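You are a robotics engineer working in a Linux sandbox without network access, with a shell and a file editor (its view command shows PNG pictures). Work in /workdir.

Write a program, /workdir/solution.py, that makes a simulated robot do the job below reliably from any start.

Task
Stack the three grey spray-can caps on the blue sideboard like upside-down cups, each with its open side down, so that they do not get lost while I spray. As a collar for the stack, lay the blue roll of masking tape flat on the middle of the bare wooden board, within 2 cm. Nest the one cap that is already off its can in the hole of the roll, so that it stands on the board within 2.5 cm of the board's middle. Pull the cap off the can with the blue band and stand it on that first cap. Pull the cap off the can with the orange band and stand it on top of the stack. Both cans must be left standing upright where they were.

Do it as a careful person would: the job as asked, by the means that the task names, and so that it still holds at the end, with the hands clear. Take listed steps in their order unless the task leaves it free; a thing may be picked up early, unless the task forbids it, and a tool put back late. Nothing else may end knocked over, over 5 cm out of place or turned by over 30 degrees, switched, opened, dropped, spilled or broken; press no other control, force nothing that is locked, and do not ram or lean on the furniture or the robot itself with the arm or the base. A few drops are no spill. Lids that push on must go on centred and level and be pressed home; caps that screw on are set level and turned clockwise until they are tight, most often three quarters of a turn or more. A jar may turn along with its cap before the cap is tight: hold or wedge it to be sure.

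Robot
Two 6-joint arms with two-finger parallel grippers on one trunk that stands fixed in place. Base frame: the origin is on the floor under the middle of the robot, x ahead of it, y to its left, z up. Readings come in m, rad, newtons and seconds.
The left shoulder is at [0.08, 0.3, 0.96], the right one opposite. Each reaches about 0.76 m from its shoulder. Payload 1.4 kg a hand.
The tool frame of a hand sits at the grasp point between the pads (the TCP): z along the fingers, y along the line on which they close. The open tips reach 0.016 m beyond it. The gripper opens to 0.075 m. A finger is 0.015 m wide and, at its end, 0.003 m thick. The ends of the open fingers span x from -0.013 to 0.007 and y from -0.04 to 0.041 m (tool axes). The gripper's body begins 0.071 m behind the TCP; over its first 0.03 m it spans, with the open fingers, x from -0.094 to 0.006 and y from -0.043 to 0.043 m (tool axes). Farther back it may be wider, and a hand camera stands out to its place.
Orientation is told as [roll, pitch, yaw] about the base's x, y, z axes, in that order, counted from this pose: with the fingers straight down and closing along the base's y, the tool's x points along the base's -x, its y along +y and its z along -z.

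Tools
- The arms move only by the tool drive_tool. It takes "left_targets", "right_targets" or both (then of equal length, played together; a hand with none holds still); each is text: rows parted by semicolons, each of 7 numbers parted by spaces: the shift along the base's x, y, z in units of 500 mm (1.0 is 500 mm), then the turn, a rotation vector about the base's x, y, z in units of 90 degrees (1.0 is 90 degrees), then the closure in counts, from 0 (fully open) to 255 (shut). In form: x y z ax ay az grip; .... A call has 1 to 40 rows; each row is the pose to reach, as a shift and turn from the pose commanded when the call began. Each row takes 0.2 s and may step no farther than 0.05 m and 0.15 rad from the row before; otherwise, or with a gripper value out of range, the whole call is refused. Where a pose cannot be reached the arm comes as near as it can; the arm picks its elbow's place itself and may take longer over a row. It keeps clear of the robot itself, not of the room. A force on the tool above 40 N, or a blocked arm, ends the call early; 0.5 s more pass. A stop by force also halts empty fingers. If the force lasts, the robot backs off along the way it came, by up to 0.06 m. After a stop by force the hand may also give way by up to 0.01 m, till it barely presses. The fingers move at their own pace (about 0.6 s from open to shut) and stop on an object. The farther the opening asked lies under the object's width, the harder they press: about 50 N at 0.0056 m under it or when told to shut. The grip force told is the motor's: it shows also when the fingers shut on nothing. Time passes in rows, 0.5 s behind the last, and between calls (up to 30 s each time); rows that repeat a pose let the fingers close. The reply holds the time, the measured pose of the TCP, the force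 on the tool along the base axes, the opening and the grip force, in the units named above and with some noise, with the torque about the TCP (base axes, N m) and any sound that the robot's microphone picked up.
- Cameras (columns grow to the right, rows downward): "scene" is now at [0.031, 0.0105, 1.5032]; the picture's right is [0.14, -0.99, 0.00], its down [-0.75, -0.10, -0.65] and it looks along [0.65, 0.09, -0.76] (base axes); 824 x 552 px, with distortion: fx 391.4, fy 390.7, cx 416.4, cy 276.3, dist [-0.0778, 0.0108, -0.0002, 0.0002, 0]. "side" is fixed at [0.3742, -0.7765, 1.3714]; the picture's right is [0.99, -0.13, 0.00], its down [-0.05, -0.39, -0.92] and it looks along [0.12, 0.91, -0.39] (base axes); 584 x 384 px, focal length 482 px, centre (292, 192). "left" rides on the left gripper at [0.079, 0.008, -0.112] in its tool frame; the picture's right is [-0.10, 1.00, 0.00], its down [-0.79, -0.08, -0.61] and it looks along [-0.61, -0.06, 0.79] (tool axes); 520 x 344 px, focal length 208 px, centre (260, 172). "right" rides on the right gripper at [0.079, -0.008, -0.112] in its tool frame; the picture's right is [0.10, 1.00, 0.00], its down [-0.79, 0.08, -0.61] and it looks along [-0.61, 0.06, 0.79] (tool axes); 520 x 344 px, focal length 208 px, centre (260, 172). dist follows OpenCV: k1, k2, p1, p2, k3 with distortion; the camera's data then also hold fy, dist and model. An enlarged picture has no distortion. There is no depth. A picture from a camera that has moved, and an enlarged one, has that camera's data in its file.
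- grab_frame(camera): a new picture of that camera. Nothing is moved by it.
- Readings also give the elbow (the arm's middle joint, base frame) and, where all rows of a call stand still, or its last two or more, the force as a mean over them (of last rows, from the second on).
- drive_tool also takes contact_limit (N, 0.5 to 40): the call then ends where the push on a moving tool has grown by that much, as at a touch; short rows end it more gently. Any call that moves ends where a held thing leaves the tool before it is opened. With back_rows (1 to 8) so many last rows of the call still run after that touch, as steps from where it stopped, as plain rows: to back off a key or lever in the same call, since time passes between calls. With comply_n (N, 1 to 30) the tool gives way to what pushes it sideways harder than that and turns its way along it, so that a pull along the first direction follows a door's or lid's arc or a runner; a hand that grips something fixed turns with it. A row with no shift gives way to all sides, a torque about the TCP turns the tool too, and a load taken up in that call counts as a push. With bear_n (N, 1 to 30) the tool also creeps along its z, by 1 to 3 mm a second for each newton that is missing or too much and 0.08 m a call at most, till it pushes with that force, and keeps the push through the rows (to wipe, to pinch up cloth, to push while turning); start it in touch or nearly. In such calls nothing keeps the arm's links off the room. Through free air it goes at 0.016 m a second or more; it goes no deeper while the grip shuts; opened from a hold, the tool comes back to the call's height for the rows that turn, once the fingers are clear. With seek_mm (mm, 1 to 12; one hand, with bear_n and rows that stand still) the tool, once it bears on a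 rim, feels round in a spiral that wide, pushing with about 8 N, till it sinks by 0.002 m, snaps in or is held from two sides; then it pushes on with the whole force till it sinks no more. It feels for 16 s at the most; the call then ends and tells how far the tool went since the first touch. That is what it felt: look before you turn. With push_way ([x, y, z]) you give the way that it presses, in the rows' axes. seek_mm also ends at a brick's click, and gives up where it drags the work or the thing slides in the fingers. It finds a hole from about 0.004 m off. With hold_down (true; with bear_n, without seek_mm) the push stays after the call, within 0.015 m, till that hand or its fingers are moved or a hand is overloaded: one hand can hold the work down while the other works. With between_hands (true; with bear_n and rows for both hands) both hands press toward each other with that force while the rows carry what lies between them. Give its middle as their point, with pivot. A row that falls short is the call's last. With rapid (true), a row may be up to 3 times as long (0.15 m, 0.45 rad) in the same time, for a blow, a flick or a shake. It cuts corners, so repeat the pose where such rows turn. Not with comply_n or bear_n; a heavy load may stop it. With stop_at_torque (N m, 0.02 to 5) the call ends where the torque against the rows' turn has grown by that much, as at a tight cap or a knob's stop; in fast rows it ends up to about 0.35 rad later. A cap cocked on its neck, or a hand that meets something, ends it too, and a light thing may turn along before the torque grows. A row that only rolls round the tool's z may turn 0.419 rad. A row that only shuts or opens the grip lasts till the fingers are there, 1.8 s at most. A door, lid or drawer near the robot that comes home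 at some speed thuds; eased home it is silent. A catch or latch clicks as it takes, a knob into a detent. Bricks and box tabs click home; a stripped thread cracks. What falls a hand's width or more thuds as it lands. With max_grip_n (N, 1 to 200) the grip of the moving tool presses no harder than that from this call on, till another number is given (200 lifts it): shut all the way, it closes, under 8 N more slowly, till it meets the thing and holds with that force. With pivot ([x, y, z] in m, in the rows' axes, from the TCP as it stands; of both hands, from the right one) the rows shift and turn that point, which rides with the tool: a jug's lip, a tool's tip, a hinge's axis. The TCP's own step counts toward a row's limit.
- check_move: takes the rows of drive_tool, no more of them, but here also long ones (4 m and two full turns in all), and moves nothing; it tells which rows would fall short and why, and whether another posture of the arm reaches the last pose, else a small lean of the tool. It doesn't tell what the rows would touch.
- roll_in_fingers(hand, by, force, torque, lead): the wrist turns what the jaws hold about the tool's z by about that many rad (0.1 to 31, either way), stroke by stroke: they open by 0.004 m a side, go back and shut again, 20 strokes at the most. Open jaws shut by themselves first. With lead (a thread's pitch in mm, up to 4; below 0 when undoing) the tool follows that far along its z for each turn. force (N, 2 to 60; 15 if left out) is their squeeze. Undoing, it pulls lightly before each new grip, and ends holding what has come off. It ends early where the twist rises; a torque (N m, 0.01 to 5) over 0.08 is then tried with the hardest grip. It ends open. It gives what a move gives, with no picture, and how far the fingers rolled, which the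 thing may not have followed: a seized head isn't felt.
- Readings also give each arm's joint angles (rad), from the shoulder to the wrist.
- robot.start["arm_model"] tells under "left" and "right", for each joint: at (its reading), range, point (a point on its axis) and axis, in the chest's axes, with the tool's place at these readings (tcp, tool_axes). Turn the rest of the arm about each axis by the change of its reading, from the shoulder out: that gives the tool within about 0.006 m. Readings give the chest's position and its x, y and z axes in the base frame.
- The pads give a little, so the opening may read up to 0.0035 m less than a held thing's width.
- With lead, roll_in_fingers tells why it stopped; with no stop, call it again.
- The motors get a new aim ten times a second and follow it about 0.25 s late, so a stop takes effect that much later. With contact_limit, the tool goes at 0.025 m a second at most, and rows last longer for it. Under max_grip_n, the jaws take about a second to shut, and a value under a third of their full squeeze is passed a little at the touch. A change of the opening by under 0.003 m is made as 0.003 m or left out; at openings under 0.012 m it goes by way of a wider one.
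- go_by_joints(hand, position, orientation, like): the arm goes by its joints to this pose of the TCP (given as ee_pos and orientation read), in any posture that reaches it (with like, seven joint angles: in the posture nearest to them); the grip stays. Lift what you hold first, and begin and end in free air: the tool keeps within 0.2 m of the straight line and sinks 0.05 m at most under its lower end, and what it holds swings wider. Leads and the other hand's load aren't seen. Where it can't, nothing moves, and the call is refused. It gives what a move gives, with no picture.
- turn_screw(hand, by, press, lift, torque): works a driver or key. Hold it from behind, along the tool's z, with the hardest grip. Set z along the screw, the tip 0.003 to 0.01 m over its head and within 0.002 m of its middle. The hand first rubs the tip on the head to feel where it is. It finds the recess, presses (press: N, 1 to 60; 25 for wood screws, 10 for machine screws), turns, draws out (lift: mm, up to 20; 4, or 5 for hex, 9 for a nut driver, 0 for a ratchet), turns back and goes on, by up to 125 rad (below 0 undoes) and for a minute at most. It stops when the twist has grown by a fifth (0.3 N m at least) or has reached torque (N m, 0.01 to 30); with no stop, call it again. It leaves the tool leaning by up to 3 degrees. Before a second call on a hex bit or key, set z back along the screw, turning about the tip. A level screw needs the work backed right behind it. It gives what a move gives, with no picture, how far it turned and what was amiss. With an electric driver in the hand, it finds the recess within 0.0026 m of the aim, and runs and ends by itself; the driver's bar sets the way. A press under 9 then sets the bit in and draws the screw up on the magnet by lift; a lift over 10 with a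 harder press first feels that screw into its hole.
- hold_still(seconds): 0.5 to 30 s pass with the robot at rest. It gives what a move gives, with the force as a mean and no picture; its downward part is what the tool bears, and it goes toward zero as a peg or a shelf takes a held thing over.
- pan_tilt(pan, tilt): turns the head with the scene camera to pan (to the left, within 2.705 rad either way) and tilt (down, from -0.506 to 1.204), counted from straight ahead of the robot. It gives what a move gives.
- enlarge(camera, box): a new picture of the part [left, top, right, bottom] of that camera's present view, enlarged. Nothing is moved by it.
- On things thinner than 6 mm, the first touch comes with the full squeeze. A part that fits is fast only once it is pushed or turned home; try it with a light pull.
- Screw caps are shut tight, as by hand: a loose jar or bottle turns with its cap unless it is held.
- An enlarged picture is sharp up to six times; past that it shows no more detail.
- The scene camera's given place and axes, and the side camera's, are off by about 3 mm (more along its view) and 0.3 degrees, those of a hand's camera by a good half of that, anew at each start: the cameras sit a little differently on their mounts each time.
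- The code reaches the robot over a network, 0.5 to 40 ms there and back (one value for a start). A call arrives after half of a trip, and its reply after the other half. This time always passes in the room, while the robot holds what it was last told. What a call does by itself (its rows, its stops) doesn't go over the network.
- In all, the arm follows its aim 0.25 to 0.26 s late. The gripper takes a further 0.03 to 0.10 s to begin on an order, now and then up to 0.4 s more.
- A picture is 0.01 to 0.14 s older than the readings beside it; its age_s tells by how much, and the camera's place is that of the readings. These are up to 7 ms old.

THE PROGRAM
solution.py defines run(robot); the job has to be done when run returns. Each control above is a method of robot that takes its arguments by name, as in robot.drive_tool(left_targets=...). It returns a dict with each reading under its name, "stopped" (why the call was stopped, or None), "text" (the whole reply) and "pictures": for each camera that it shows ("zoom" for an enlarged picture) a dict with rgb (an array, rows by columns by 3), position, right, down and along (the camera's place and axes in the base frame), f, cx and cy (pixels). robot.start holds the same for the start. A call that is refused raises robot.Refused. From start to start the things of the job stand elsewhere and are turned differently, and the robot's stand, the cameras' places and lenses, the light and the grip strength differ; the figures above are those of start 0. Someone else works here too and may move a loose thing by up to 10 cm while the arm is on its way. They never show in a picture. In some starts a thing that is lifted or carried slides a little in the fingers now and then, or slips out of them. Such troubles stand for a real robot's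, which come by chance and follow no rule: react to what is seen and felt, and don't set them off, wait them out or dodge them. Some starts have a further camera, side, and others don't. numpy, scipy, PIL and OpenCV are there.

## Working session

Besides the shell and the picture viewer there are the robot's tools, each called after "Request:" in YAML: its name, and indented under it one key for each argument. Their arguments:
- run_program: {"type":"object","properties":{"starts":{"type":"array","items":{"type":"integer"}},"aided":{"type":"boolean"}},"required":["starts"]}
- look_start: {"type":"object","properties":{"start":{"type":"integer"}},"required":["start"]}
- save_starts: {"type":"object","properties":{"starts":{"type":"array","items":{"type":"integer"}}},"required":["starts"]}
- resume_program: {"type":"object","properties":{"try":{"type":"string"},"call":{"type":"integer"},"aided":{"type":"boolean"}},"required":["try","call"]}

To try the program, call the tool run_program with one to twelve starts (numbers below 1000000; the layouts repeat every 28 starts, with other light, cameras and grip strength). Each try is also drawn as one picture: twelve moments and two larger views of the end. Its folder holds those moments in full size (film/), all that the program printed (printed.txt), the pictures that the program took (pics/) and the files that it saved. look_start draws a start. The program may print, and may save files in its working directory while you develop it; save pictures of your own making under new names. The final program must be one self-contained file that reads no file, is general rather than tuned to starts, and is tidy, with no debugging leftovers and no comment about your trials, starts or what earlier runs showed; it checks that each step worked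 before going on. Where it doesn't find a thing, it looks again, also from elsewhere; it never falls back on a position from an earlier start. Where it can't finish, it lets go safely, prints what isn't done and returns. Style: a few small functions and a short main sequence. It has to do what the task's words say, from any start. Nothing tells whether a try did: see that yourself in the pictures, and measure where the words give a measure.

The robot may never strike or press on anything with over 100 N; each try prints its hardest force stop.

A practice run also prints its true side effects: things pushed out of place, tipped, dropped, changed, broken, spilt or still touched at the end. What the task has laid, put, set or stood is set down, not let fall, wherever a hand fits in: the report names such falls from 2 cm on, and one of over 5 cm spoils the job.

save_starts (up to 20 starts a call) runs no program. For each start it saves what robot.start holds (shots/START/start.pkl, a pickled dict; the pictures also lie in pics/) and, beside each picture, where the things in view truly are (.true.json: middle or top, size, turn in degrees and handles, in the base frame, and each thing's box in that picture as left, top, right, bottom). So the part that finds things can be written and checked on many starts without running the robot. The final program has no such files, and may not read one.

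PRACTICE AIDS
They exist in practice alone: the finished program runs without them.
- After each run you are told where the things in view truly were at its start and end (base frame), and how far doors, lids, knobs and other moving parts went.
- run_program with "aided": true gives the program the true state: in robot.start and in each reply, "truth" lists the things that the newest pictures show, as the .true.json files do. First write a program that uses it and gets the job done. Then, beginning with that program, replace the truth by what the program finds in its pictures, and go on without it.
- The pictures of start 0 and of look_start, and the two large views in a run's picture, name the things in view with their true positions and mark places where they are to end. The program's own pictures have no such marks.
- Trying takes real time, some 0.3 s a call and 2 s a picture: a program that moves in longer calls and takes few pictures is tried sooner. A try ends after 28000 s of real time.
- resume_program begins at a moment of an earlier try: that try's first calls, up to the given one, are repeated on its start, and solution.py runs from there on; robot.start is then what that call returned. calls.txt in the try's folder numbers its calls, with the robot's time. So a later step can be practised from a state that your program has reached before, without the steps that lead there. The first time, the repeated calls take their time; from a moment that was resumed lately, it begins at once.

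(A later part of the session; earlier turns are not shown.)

```bash
cd /workdir && cat parts/e_plan.py parts/f_job.py
```

```text
# ---------------------------------------------------------------- planning

def level_pose(numbers):
    """Tool poses from rows of x, y, z, yaw and tilt."""
    return Pose(numbers[..., :3], tool_axes(numbers[..., 3], numbers[..., 4]))


def level_numbers(pose):
    ahead = np.cross(pose.R[:, 1], UP)
    return np.r_[pose.p, np.arctan2(ahead[1], ahead[0]), np.arctan2(pose.R[:, 2] @ ahead, -pose.R[2, 2])]


def heading(arm, place):
    return np.arctan2(*(place - shoulder_axis(arm.side))[1::-1])


def backed(pose, back, up):
    """The tool pose, drawn back level along its fingers and lifted."""
    return pose + (up * UP - back * np.cross(pose.R[..., 1], UP))


def crowding(gap):
    """The cost of passing something this closely."""
    return 30 * np.maximum(0.03 - gap, 0) + 200 * np.maximum(0.012 - gap, 0) + 1000 * np.maximum(-gap, 0)


def straining(slack):
    return 15 * np.maximum(0.04 - slack, 0) + 100 * np.maximum(0.02 - slack, 0) + 2000 * np.maximum(0.009 - slack, 0)


def pose_cost(arm, tool, posts, other=None, own=None):
    """How bad tool poses are for reach and room; own are posts that only the fingers may touch."""
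    centres, radii, slack = arm.balls(tool)
    body, body_radii = centres[..., :-2 * len(FINGER), :], radii[:-2 * len(FINGER)]
    gaps = [gap_to_posts(centres, radii, posts), (body[..., 2] - body_radii).min(-1) - TABLE + 0.01]
    if other is not None:
        gaps.append(gap_to_balls(centres, radii, *other))
    if own is not None:
        gaps.append(gap_to_posts(body, body_radii, own) + 0.012)
    return sum(map(crowding, gaps)) + straining(slack)


class Site:
    """A place at which a hand takes or leaves a thing, with the cost of each tilt and its best yaw."""

    def __init__(self, arm, grip, foot, posts, own=None, other=None, facing=None, leeway=60, stages=None):
        self.arm, self.grip, self.foot = arm, grip, foot
        turns = np.radians(np.arange(-leeway, leeway + 1, 5))
        yaws = turns + (heading(arm, foot) if facing is None else facing)
        tool = grip.pose(foot, yaws, grip.tilts[:, None])
        cost = np.maximum.reduce([pose_cost(arm, backed(tool, *stage), posts, other, own)
                                  for stage in [(0, 0), *(stages or grip.stages)]]) + 0.4 * abs(turns)
        self.costs, self.yaws = cost.min(1), yaws[cost.argmin(1)]

    def pose(self, choice):
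        return self.grip.pose(self.foot, self.yaws[choice], self.grip.tilts[choice])


def agree_on(*sites):
    """The cost and the tool poses of the one tilt that suits all sites best."""
    grip = sites[0].grip
    costs = sum(site.costs for site in sites) + 0.5 * abs(grip.tilts - grip.best_tilt)
    return costs.min(), [site.pose(costs.argmin()) for site in sites]


class Grip:
    """How a thing is held: the TCP's height over its foot and its offset from its axis, and the way in."""

    def __init__(self, height, tilts, best_tilt, stages, aside=0.0, width=OPEN, force=20, holds=(0.05, 0.07), back=0.0):
        self.height, self.aside, self.back, self.stages = height, aside, back, stages
        self.tilts, self.best_tilt = np.radians(np.arange(tilts[0], tilts[1] + 1, 2)), np.radians(best_tilt)
        self.width, self.force, self.holds = width, force, holds

    def pose(self, foot, yaw, tilt):
        R = tool_axes(yaw, tilt)
        return backed(Pose(foot + self.aside * R[..., 1], R), self.back, self.height)


def passage_cost(arm, numbers):
    """How bad it is to pass through poses, for the arm and for what it holds."""
    tool, posts = level_pose(numbers), arm.world.posts()
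    cost = pose_cost(arm, tool, posts, arm.other.balls(arm.other.pose)[:2]) + crowding(tool.p[..., 2] - TABLE - 0.02)
    if arm.held:
        load = (tool * arm.held_at).apply(ring(arm.held.radius - 0.01, 0.01, 8))
        cost += crowding(gap_to_posts(load, 0.012, posts)) + crowding(load[..., 2].min(-1) - TABLE - 0.005)
    return cost


def improve_stops(arm, stops, random):
    """Shifts the stops between the ends of a way at random, as long as that makes it better."""
    spread = np.array([0.08, 0.08, 0.08, 0.25, 0 if arm.held else 0.15])
    for scale in (1, 1, 0.6, 0.4, 0.25, 0.15):
        ways = np.repeat(stops[None], 60, 0)
        ways[1:, 1:-1] += scale * spread * random.normal(size=(59, 2, 5)) * (random.random((59, 2, 5)) < 0.6)
        legs = np.diff(ways, axis=1)
        cost = passage_cost(arm, ways[:, :-1, None] + np.c_[0.125:1:8j] * legs[:, :, None])
        stops = ways[(norm(legs * [1, 1, 1, 0.15, 0.15]) * (1 + 10 * cost.mean(2))).sum(1).argmin()]
    return stops


def route(arm, goal, random=np.random.default_rng(0)):
    """Tool poses that lead to the goal round all things and the other arm."""
    start, end = level_numbers(arm.pose), level_numbers(goal)
    for height, share in [(0, 0.25), (0.15, 0.1), (0.06, 0.25), (0.25, 0), (0, 0.33)]:
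        stops = start + np.c_[[0, share, 1 - share, 1]] * (end - start)
        stops[1:3, 2] = np.maximum(stops[1:3, 2], min(start[2], end[2]) + height)
        stops = improve_stops(arm, stops, random)
        numbers = np.vstack([np.linspace(a, b, int(norm((b - a) * [1, 1, 1, 0.25, 0.25]) / 0.024) + 1, endpoint=False)
                             for a, b in zip(stops, stops[1:])] + [end])
        cost = passage_cost(arm, numbers)
        if cost.max() < max(cost[0], cost[-1]) + 1.2:
            return list(level_pose(numbers[1:-1])) + [goal]
    raise Trouble(f"there is no clear way for the {arm.name} arm")


def travel(arm, goal, step=0.03):
    """Takes the hand elsewhere, where its camera's last sight no longer holds."""
    arm.correction = Pose()
    arm.follow(route(arm, goal), step)

# ---------------------------------------------------------------- handling things

TAPE_GRIPS = [Grip(0.023, (30, 70), 45, [(0.015, 0.055), (0, 0.026)], way * 0.047, 0.042, 30, (0.012, 0.03))
              for way in (1, -1)]
LOOSE_GRIP = Grip(0.045, (46, 70), 56, [(0.06, 0.04), (0.03, 0.012)], force=15, back=0.003)
PULL_GRIP = Grip(0.036, (44, 60), 54, [(0.07, 0.015), (0.035, 0.003)], force=200, back=0.003)
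CAN_GRIP = Grip(0.11, (82, 88), 86, [(0.075, 0.02), (0.04, 0.005)], force=200)
HOVER = Grip(0.13, (40, 60), 50, [], back=0.06)


def park_pose(arm):
    place = np.array([0.3, 0.42 * arm.side, 1.08])
    return Pose(place, tool_axes(heading(arm, place), 1.05))


def unfold(arms):
    """Lifts both hands from between the things and takes them out of the head camera's way."""
    drive({arm: arm.rows_to([Pose([*arm.pose.p[:2], 1.07], tool_axes(0, 0.6)), park_pose(arm)], 0.025) for arm in arms})
    for arm in arms:
        arm.calibrate()


def park(arm):
    if norm(arm.pose.p - park_pose(arm).p) > 0.05:
        travel(arm, park_pose(arm))


def take_bearings(arm):
    """Learns the offsets of the joints from looks at the roll and the board in several postures."""
    world = arm.world
    arm.forget()
    for shape, thing, lean in [(TAPE, world.tape, 0), (TAPE, world.tape, -0.8), (TAPE, world.tape, 0.6),
                               (BOARD, world.board, 0)]:
        facing = heading(arm, thing.p) + lean * arm.side
        cost, (tool,) = agree_on(Site(arm, HOVER, thing.p, world.posts(), facing=facing, leeway=20 if lean else 40))
        if cost < 0.6 or not arm.offsets.any():
            travel(arm, tool)
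            arm.learn(shape, thing)
    park(arm)


def approach(arm, tool, shape, thing):
    """Goes to a pose short of a thing and sees from there where it truly is."""
    travel(arm, tool)
    if arm.held:
        arm.check_hold()
    arm.sight(shape, thing, 0.025)


def shut_on(arm, shape, thing, grip, tool):
    """Steers the fingers round a thing by the hand's camera and shuts them."""
    arm.width = grip.width
    approach(arm, backed(tool, *grip.stages[0]), shape, thing)
    arm.way = grip
    for stage in [*grip.stages[1:], (0, 0)]:
        for _ in range(3):
            arm.settle(backed(tool, *stage), 0.0015)
            if arm.sight(shape, thing) < 0.002:
                break
    arm.grip(0, grip.force)
    if not grip.holds[0] < arm.opening < grip.holds[1]:
        raise Trouble("the fingers did not shut on the thing")


def take(arm, shape, thing, grip, tool):
    shut_on(arm, shape, thing, grip, tool)
    arm.held, arm.held_at = shape, arm.pose.inverse() * thing
    arm.check_hold()


def lift(arm, height):
    arm.settle(arm.pose + height * UP, 0.004)
    arm.check_hold()


def tool_for(arm, foot, tool):
    """The pose near the given one in which the held thing stands upright with its foot at a place."""
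    R = swing(tool.R @ arm.held_at.R[:, 2], UP) @ tool.R
    return Pose(foot - R @ arm.held_at.p, R)


def let_go(arm):
    """Opens the fingers and draws them back the way they came."""
    grip, arm.held, arm.way = arm.way, None, None
    arm.grip(grip.width)
    raised = arm.reading + 0.008 * UP
    drive({arm: arm.rows_to([raised, backed(raised, *grip.stages[0])], 0.008)})


def set_down(arm, foot, tool):
    arm.settle(tool_for(arm, foot + 0.012 * UP, tool), 0.0025)
    arm.touch_down(tool_for(arm, foot, tool))


def free_spots(world, posts, radius):
    """Places on the open middle of the sideboard, where both hands can work."""
    spots = lattice(ALONG_TOP, [0.04, 0.2], [0.04, 0.04]) + [max(world.front, 0.4) + 0.04, 0, TABLE]
    gaps = gap_to_posts(spots[:, None], radius, posts)
    return spots[gaps >= min(0.03, gaps.max())]


def put_aside(arm):
    """Stands the held cap or roll on a free spot from which either hand can take it."""
    world, grip, tilt = arm.world, arm.way, level_numbers(tool_for(arm, UP, arm.pose))[4]
    posts, choice = world.posts(), abs(grip.tilts - tilt).argmin()
    site = min((Site(arm, grip, spot, posts) for spot in free_spots(world, posts, arm.held.radius)),
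               key=lambda site: site.costs[choice] + sum(Site(one, LOOSE_GRIP, site.foot, posts).costs.min()
                                                         for one in (arm, arm.other)) + abs(site.foot[1]))
    travel(arm, tool_for(arm, site.foot + 0.035 * UP, site.pose(choice)), 0.02)
    arm.check_hold()
    set_down(arm, site.foot, site.pose(choice))
    if arm.held is CAP:
        world.loose.append(Pose(site.foot))
    let_go(arm)


# ---------------------------------------------------------------- the roll and the stack

def lay_tape(arms, world):
    tape, goal = world.tape, world.board.p + BOARD_H * UP
    posts = world.posts(without=[tape])
    plans = [(*agree_on(Site(arm, grip, tape.p, posts), Site(arm, grip, goal, posts[posts[:, 3] > goal[2]])), arm, grip)
             for arm in arms for grip in TAPE_GRIPS]
    _, (pick, put), arm, grip = min(plans, key=lambda plan: plan[0])
    take(arm, TAPE, tape, grip, pick)
    world.tape = None
    lift(arm, 0.035)
    approach(arm, backed(tool_for(arm, goal, put), 0.03, 0.04), BOARD, world.board)
    arm.settle(tool_for(arm, goal + 0.02 * UP, put), 0.003)
    arm.check_hold()
    arm.sight(BOARD, world.board)
    set_down(arm, goal, put)
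    world.tape = Pose(goal)
    let_go(arm)


def stack_site(arm, grip):
    world = arm.world
    foot = world.stack[-1].p + CAP_H * UP if world.stack else world.tape.p
    return Site(arm, grip, foot, world.posts(without=world.stack + world.loose + [world.tape]))


def stack_cap(arm, put):
    """Stands the held cap in the roll or on the top cap."""
    world = arm.world
    under = world.stack[-1] if world.stack else world.tape
    base = Shape(CAP.hull, collar=world.tape.p - under.p) if world.stack else TAPE
    rim = under.p + base.height * UP
    foot = rim if world.stack else under.p
    approach(arm, backed(tool_for(arm, rim, put), 0.06, 0.035), base, under)
    for gap, tolerance in [(0.022, 0.006), (0.012 if world.stack else 0.007, 0.002)]:
        for _ in range(5):
            arm.settle(tool_for(arm, rim + gap * UP, put), 0.6 * tolerance)
            arm.check_hold()
            arm.sight(base, under)
            if norm(arm.miss(tool_for(arm, rim + gap * UP, put))[0]) < tolerance:
                break
    arm.touch_down(tool_for(arm, foot, put))
    world.stack.append(Pose(foot))
    let_go(arm)


def stack_loose_cap(arms, world):
    cap, grip = world.loose[0], LOOSE_GRIP
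    posts = world.posts(without=[cap])
    plans = [(*agree_on(Site(arm, grip, cap.p, posts), stack_site(arm, grip)), arm) for arm in arms]
    _, (pick, put), arm = min(plans, key=lambda plan: plan[0])
    take(arm, CAP, cap, grip, pick)
    world.loose.remove(cap)
    lift(arm, 0.035)
    stack_cap(arm, put)


# ---------------------------------------------------------------- the cans

def standing_can(foot):
    return np.array([[*foot[:2], CAP_R, foot[2] + CAN.height]])


def plan_pull(holder, puller, can):
    """A work spot, the holder's poses at the can's place and there, and the puller's on the cap and on the stack."""
    posts = holder.world.posts(without=[can])
    home = Site(holder, CAN_GRIP, can.p, posts, standing_can(can.p))
    stack = stack_site(puller, PULL_GRIP)
    direct = stack.costs.min() < 1 + min(stack_site(arm, LOOSE_GRIP).costs.min() for arm in (holder, puller))
    plans = []
    for spot, yaw in product(free_spots(holder.world, posts, CAP_R), -holder.side * np.radians([65, 80, 95])):
        work = Site(holder, CAN_GRIP, spot, posts, standing_can(spot), facing=yaw, leeway=0, stages=[(0, 0.03)])
        cost, (pick, hold) = agree_on(home, work)
        cap = Site(puller, PULL_GRIP, spot + CAN_RIM * UP, posts, other=holder.balls(hold)[:2],
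                   facing=yaw + holder.side * np.pi, leeway=35, stages=[*PULL_GRIP.stages, (0, 0.07)])
        more, (pull, put) = agree_on(cap, stack if direct else cap)
        plans.append((cost + more + 2 * norm(spot - can.p), spot, pick, hold, pull, put if direct else None))
    return min(plans, key=lambda plan: plan[0])[1:]


def carry_can(arm, name, foot, tool):
    """Carries the held can low over the top and stands it at a place, still in the fingers."""
    del arm.world.cans[name]
    try:
        lift(arm, 0.022)
        arm.follow(route(arm, tool_for(arm, foot + 0.028 * UP, tool)), 0.015)
        arm.check_hold()
        set_down(arm, foot, tool)
    finally:
        arm.world.cans[name] = Pose(flat((arm.pose * arm.held_at).p) + TABLE * UP)


def pull_apart(holder, puller):
    """Draws the cap up ever harder while the other hand keeps the can down, both held level."""
    starts, rest = {arm: arm.pose for arm in (holder, puller)}, holder.command
    for _ in range(40):
        moves = {}
        for arm, way in ((holder, -0.003), (puller, 0.005)):
            miss, twist = arm.miss(starts[arm])
            by = 0.5 * flat(miss) + (way + min(miss[2], 0) * (arm is holder)) * UP
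            moves[arm] = [Pose(arm.command.p + by, turn(0.5 * twist) @ arm.command.R)]
        drive(moves)
        if holder.miss(starts[holder])[0][2] - puller.miss(starts[puller])[0][2] > 0.012:
            break
    else:
        raise Trouble("the cap does not come off")
    clear = starts[puller] + max(0.06, puller.pose.p[2] - starts[puller].p[2]) * UP
    drive({holder: holder.rows_to([rest], 0.012), puller: puller.rows_to([puller.read_as(clear)], 0.012)})


def return_can(arm, name):
    home, pick = arm.world.errands[name][:2]
    carry_can(arm, name, home.p, pick)
    del arm.world.errands[name]
    let_go(arm)
    park(arm)


def uncap(arms, world, name):
    can = world.cans[name]
    holder, puller = arms if name == "blue" else arms[::-1]
    spot, pick, hold, pull, put = plan_pull(holder, puller, can)
    take(holder, CAN, can, CAN_GRIP, pick)
    world.errands[name] = [can, pick]
    carry_can(holder, name, spot, hold)
    can = world.cans[name]
    shut_on(puller, CAN_TOP, can, PULL_GRIP, pull + (can.p - spot))
    puller.held, puller.held_at = CAP, puller.pose.inverse() * (can + CAN_RIM * UP)
    pull_apart(holder, puller)
    world.capped[name], holder.held = False, BARE_CAN
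    puller.check_hold()
    aside = can.p + [0, 0.13 * puller.side, 0.26]
    travel(puller, Pose(aside, tool_axes(heading(puller, aside), level_numbers(pull)[4])))
    return_can(holder, name)
    if put is None:
        put_aside(puller)
    else:
        stack_cap(puller, put)


# ---------------------------------------------------------------- the job

def next_step(arms, world):
    """The first part of the job that is not done, and what does it."""
    if not all(arm.offsets.any() for arm in arms):
        return "the hands have not found their bearings", lambda: [take_bearings(arm) for arm in arms]
    if norm(flat(world.tape.p - world.board.p)) > 0.013 and not world.stack:
        return "the roll does not lie on the middle of the board", lambda: lay_tape(arms, world)
    if world.loose:
        return "a loose cap is not stacked", lambda: stack_loose_cap(arms, world)
    for name in ("blue", "orange"):
        if world.capped[name]:
            return f"the can with the {name} band still has its cap", lambda: uncap(arms, world, name)
    return None, None


def free_hands(arms, world):
    """Puts down whatever the hands still hold and takes them clear."""
    for arm in arms:
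        lost = arm.held and arm.opening < arm.way.holds[0]
        on_can = arm.held is CAP and arm.other.held is CAN
        if arm.way and (lost or on_can or not arm.held):
            let_go(arm)
    for arm, name in zip(arms, ("blue", "orange")):
        if arm.held in CANS:
            if not arm.other.held:
                park(arm.other)
            return_can(arm, name)
    for arm in arms:
        if arm.held:
            put_aside(arm)
        park(arm)


def run(robot):
    world = World(robot)
    arms = left, right = Arm(robot, world, "left"), Arm(robot, world, "right")
    left.other, right.other = right, left
    unfold(arms)
    wanting = "the things were not found"
    for _ in range(12):
        try:
            free_hands(arms, world)
            world.survey()
            wanting, step = next_step(arms, world)
            if step is None:
                return print("The caps are stacked.")
            step()
        except Trouble as trouble:
            print("TROUBLE", trouble)
            world.gaze += 1
```

```bash
cd /workdir && cat harness.py stub_main.py ed.py lg.sh mont.py t13.py t18.py; ls; ls runs | tail -50
```

```text
"""dev only: builds the module from parts and logs what it does"""
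import glob,pickle,time,numpy as np,cv2,os
from dev2 import overlay
np.set_printoptions(precision=4,suppress=True,linewidth=200)
def build(robot,verbose=True):
    g={}
    for f in sorted(glob.glob('/workdir/parts/*.py')): exec(compile(open(f).read(),f,'exec'),g)
    os.makedirs('fits',exist_ok=True)
    class R:
        Refused=robot.Refused;start=robot.start;n=0;truth=None;seen=None;known=[];t=0;last=None
        def __getattr__(s,name):
            def call(**k):
                r=getattr(robot,name)(**k);R.n+=1;R.t=r.get('time',R.t);R.last=r
                if r.get('truth'):
                    R.truth=r['truth'];T=things(R)
                    if T!=R.seen:
                        new=[t for t in T if t not in R.known];R.known+=new;R.seen=T
                        if new:say('    T',*new)
                if r.get('stopped'):say('STOP',r['stopped'])
                for l in r['text'].split('\n'):
                    if 'out of reach' in l or 'short' in l: say('SHORT',l[:150])
                    if 'sound' in l or 'heard' in l: say('SOUND',l)
                return r
            return call
    log=open('log.txt','w')
    def say(*a):
        print('#%d %.0fs'%(R.n,R.t),*a,flush=True,file=log)
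        if a[0] in('STOP','TROUBLE') or a[0][0] in 'TN' and a[0]!='TRUTH' or a[0]=='SOUND' and 'pop' not in a[1]:print('#%d'%R.n,*[str(x)[:110] for x in a])
    names={id(v):k for k,v in g.items() if isinstance(v,g['Shape'])}
    fit0=g['fit'];cnt=[0]
    def fit(view,shape,guess,doubt,*a):
        pose,q=fit0(view,shape,guess,doubt,*a);cnt[0]+=1
        tilt=np.degrees(np.arccos(min(1,pose.R[:,2]@guess.R[:,2])))
        say('  fit',names.get(id(shape),'held' if shape.collar is None else 'pile'),'scene' if view.camera.p[2]>1.3 else 'hand',pose.p.round(4),'d',((pose.p-guess.p)*1e3).round(1),'tilt %.1f q %.2f'%(tilt,q))
        cv2.imwrite('fits/%03d_%03d.jpg'%(R.n,cnt[0]),overlay(g,view,[(shape,guess,(0,0,255)),(shape,pose,(0,255,0))],1.0 if view.size[0]>600 else 1.5))
        return pose,q
    g['fit']=fit
    def wrap(name):
        f=g[name]
        def w(*a,**k):
            say('>',name,*[getattr(x,'name',x) for x in a if isinstance(x,(str,g['Arm']))]);return f(*a,**k)
        g[name]=w
    for n in('shut_on','take_bearings','lay_tape','stack_cap','stack_loose_cap','park','let_go','uncap','pull','set_down','stand_up','recover','carry_can','plan_pull','pull_apart','put_aside','return_can'):
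        if n in g: wrap(n)
    A=g['Arm'];s0=A.settle;g0=A.grip
    def settle(self,pose,*a,**k):
        n=R.n;s0(self,pose,*a,**k)
        say('  settle',self.name[0],pose.p.round(3),'yt',np.degrees(g['level_numbers'](pose)[3:]).round(0),'calls',R.n-n,'miss',((self.pose.p-pose.p)*1e3).round(1),'lead',((self.command.p-self.reading.p)*1e3).round(0),'slack %d'%(self.balls(pose)[2]*1e3))
    def grip(self,*a,**k):
        g0(self,*a,**k);say('  grip',self.name[0],a,'->',self.opening,R.last[self.name+'_grasp_force'])
    t0=A.touch_down
    def touch_down(self,pose,*a,**k):
        n=R.n;t0(self,pose,*a,**k)
        say('  down',self.name[0],'calls',R.n-n,'miss',((self.pose.p-pose.p)*1e3).round(1),'lead',((self.command.p-self.reading.p)*1e3).round(0),'F',R.last[self.name+'_ft_force'])
    A.touch_down=touch_down
    si0=A.sight
    def sight(self,*a,**k):
        r=si0(self,*a,**k)
        if len(a)>2: say('  corr',self.name[0],(self.correction.p*1e3).round(),np.degrees(g['rotvec'](self.correction.R)).round(1))
        return r
    A.sight=sight
    l0=A.learn
    def learn(self,*a):
        l0(self,*a);say('  offsets',self.name[0],np.degrees(self.offsets).round(1))
    A.learn=learn
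    r0=g['route']
    def route(arm,goal,*a):
        t=time.process_time();P=r0(arm,goal,*a);c=g['passage_cost'](arm,np.array([g['level_numbers'](p) for p in [arm.pose]+P]))
        say('  route',arm.name[0],goal.p.round(3),np.degrees(g['level_numbers'](goal)[3:]).round(),'n',len(P),'cost %.1f %.1f %.1f'%(c[0],c.max(),c[-1]),'cpu %.1f'%(time.process_time()-t));return P
    g['route']=route;g['print']=say
    d0=g['drive'];g['LOG']=[0]
    def drive(moves,**k):
        try: d0(moves,**k)
        finally:
          if g['LOG'][0] or len(moves)>1:
            for a in moves: say('    d',a.name[0],a.pose.p.round(4),'yt',np.degrees(g['level_numbers'](a.pose)[3:]).round(1),'lead',((a.command.p-a.reading.p)*1e3).round(0),np.degrees(g['rotvec'](a.command.R@a.reading.R.T)).round(1),'F',R.last.get(a.name+'_ft_force'),a.opening)
    g['drive']=drive
    A.settle=settle;A.grip=grip;g['say']=say;g['RR']=R
    W=g['World'];v0=W.survey
    def survey(self):
        v0(self);say('SURVEY board',self.board.p[:2],'tape',self.tape.p,'stack',[c.p for c in self.stack],'loose',[c.p for c in self.loose],{k:(c.p[:2],bool(self.capped[k])) for k,c in self.cans.items()})
        v=self.view;im=v.rgb[:,:,::-1].copy();im[self.unexplained>0]//=2
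        for x,y,r,top in self.clutter:
            a,b=v.project(np.array([[x,y,.8],[x,y,top]])).astype(int);cv2.line(im,tuple(a),tuple(b),(0,255,255),1);cv2.circle(im,tuple(a),2,(0,0,255),-1)
        cv2.imwrite('fits/%03d_survey.jpg'%R.n,im)
        if R.truth: say('TRUTH',things(R))
    W.survey=survey
    return g,R()
def things(R):
    t=R.truth;t=t['things'] if isinstance(t,dict) else t
    return [(x['name'][:6],x['centre'],x['tilt']) for x in t if x['name'] in('masking tape','bare sample board','lid','spray can')]
import sys; sys.path.insert(0,'/workdir')
import harness
def run(robot):
    g,robot=harness.build(robot)
    g['run'](robot)
A,B,C,D,E,F=['/workdir/parts/'+n+'.py' for n in 'a_geo b_vision c_survey d_arm e_plan f_job'.split()];H='/workdir/harness.py'
def sub(p,a,b,n=1):
    s=open(p).read();assert s.count(a)>=1,(p,a);open(p,'w').write(s.replace(a,b) if n==0 else s.replace(a,b,n))
def between(p,a,b,new):
    s=open(p).read();i=s.index(a);j=s.index(b,i) if b else len(s);open(p,'w').write(s[:i]+new+s[j:])
#!/bin/bash
# lg.sh run from to [grep -v pattern]
awk -v a=$2 -v b=$3 '{n=substr($1,2)+0} n>=a && n<=b' runs/$1/log.txt | grep -v TRUTH | grep -vE "${4:-zzzz}" | cut -c1-${5:-170}
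import sys,cv2,numpy as np
# usage: mont.py out cols width files...
out,cols,w=sys.argv[1],int(sys.argv[2]),int(sys.argv[3]);fs=sys.argv[4:]
h=int(w*2/3);ims=[]
for f in fs:
    im=cv2.imread(f);s=min(w/im.shape[1],h/im.shape[0]);im=cv2.resize(im,None,fx=s,fy=s,interpolation=cv2.INTER_AREA if s<1 else cv2.INTER_CUBIC)
    c=np.zeros((h,w,3),np.uint8);c[:min(h,im.shape[0]),:min(w,im.shape[1])]=im[:h,:w]
    p=f.split('/');cv2.putText(c,(p[-3][-9:]+' ' if len(p)>2 else '')+p[-1][:-4],(5,16),0,0.5,(0,255,255),1);ims.append(c)
while len(ims)%cols: ims.append(ims[0]*0)
cv2.imwrite(out,np.vstack([np.hstack(ims[i:i+cols]) for i in range(0,len(ims),cols)]))
from dev2 import *
globals().update(load('a_geo','b_vision','c_survey','d_arm','e_plan','f_job'))
from t6 import lay
import lib_truth
class Rb: start=lib_truth.start(0)
def world(s):
    b,o,lid,tape,bd,cl,edge=lay(s);w=World(None);T=lib_truth.truth(s)
    yaw=np.radians([t['yaw'] for t in T if t['name']=='bare sample board'][0])
    w.board=Pose([*bd,.8],turn(yaw*UP));w.tape=Pose([*tape,.8]);w.loose=[Pose([*lid,.8])]
    w.cans={'blue':Pose([*b,.8]),'orange':Pose([*o,.8])};w.capped={'blue':True,'orange':True};w.clutter=[tuple(c) for c in cl]
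    w.front=min(b[0],o[0],lid[0],tape[0])
    arms=Arm(Rb,w,'left'),Arm(Rb,w,'right');arms[0].other,arms[1].other=arms[::-1]
    for a in arms:a.reading=a.command=park_pose(a)
    return w,arms
def desc(arm,cost,tool,posts):
    c,r,sl=arm.balls(tool);n=level_numbers(tool)
    return '%s c%4.1f y%3d t%2d s%3d g%3d f%3d'%(arm.name[0],min(cost,99),np.degrees(n[3]-heading(arm,tool.p)),np.degrees(n[4]).round(),sl*1e3,gap_to_posts(c,r,posts)*1e3,((c[:-16,2]-r[:-16]).min()-.8)*1e3)
if __name__=='__main__':
  a=world(0)[1][0];print(a.balls(level_pose(np.array([.65,-.071,.904,np.radians(-32),np.radians(59)])))[2])
  for s in range(28):
    w,arms=world(s);goal=w.board.p+BOARD_H*UP;posts=w.posts(without=[w.tape]);hi=posts[posts[:,3]>goal[2]];out='%2d'%s
    c,(pick,put),arm=min([(*agree_on(Site(a,g,w.tape.p,posts),Site(a,g,goal,hi)),a) for a in arms for g in TAPE_GRIPS],key=lambda p:p[0])
    out+=' '+desc(arm,c,put,hi);w.tape=Pose(goal);w.loose=[]
    for lv in range(3):
        c,(put,),arm=min([(*agree_on(stack_site(a,LOOSE_GRIP)),a) for a in arms],key=lambda p:p[0])
        out+=' | '+desc(arm,c,put,w.posts(without=w.stack+[w.tape]));w.stack.append(Pose(goal+lv*CAP_H*UP))
        if lv<2:w.capped[['blue','orange'][lv]]=False
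    print(out)
from t13 import *
def d(arm,tool,posts,grip):
    n=level_numbers(tool);c,r,sl=arm.balls(tool)
    cost=max(pose_cost(arm,backed(tool,*st),posts) for st in [(0,0)]+grip.stages)
    return '%s y%4d t%2d s%3d g%3d c%4.1f'%(arm.name[0],np.degrees(n[3]),np.degrees(n[4]).round(),sl*1e3,gap_to_posts(c,r,posts)*1e3,cost)
for s in map(int,sys.argv[1:]) if sys.argv[1:] else range(28):
    w,arms=world(s);goal=w.board.p+BOARD_H*UP;tape=w.tape;posts=w.posts(without=[tape]);hi=posts[posts[:,3]>goal[2]]
    plans=[(*agree_on(Site(arm,grip,tape.p,posts),Site(arm,grip,goal,hi)),arm,grip) for arm in arms for grip in TAPE_GRIPS]
    c,(pick,put),arm,grip=min(plans,key=lambda p:p[0]);out='%2d T %4.1f '%(s,c)+d(arm,put,hi,grip)
    w.tape=Pose(goal);cap=w.loose[0]
    for k in range(3):
        posts=w.posts(without=[cap])
        plans=[(*agree_on(Site(arm,LOOSE_GRIP,cap.p,posts),stack_site(arm,LOOSE_GRIP)),arm) for arm in arms]
        c,(pick,put),arm=min(plans,key=lambda p:p[0]);out+=' | %4.1f '%c+d(arm,put,w.posts(without=w.stack+w.loose+[w.tape]),LOOSE_GRIP)
        w.stack.append(Pose(goal+k*CAP_H*UP));w.capped[['blue','orange','orange'][k]]=False;cap=Pose([.43,0,.8]);w.loose=[cap]
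    print(out)
__pycache__
camerr.pkl
dev.py
dev2.py
ed.py
geo0.py
harness.py
kin.py
lg.sh
lib_truth.py
mont.py
parts
parts_v1
pics
runs
shots
solution.py
start0
stub_cal.py
stub_look.py
stub_main.py
t1.py
t10.py
t11.py
t12.py
t12b.py
t13.py
t14.py
t15.py
t16.py
t17.py
t18.py
t19.py
t2.py
t20.py
t3.py
t4.py
t5.py
t6.py
t7.py
t8.py
t9.py
vis0.py
008_start0
009_start0
010_start0
011_start0
012_start0
013_start0
014_start0
014_start10
014_start15
014_start5
015_start0
016_start0
017_start0
017_start1
017_start2
018_start0
018_start1
018_start2
019_start0
020_start0
020_start1
020_start10
020_start2
021_start2
022_start0
022_start1
022_start2
022_start3
023_start0
023_start1
023_start3
024_start0
024_start3
024_start4
024_start5
024_start6
024_start7
025_start10
025_start11
025_start12
025_start13
025_start14
025_start15
025_start16
025_start17
025_start8
025_start9
026_start14
027_start14
028_start14
```

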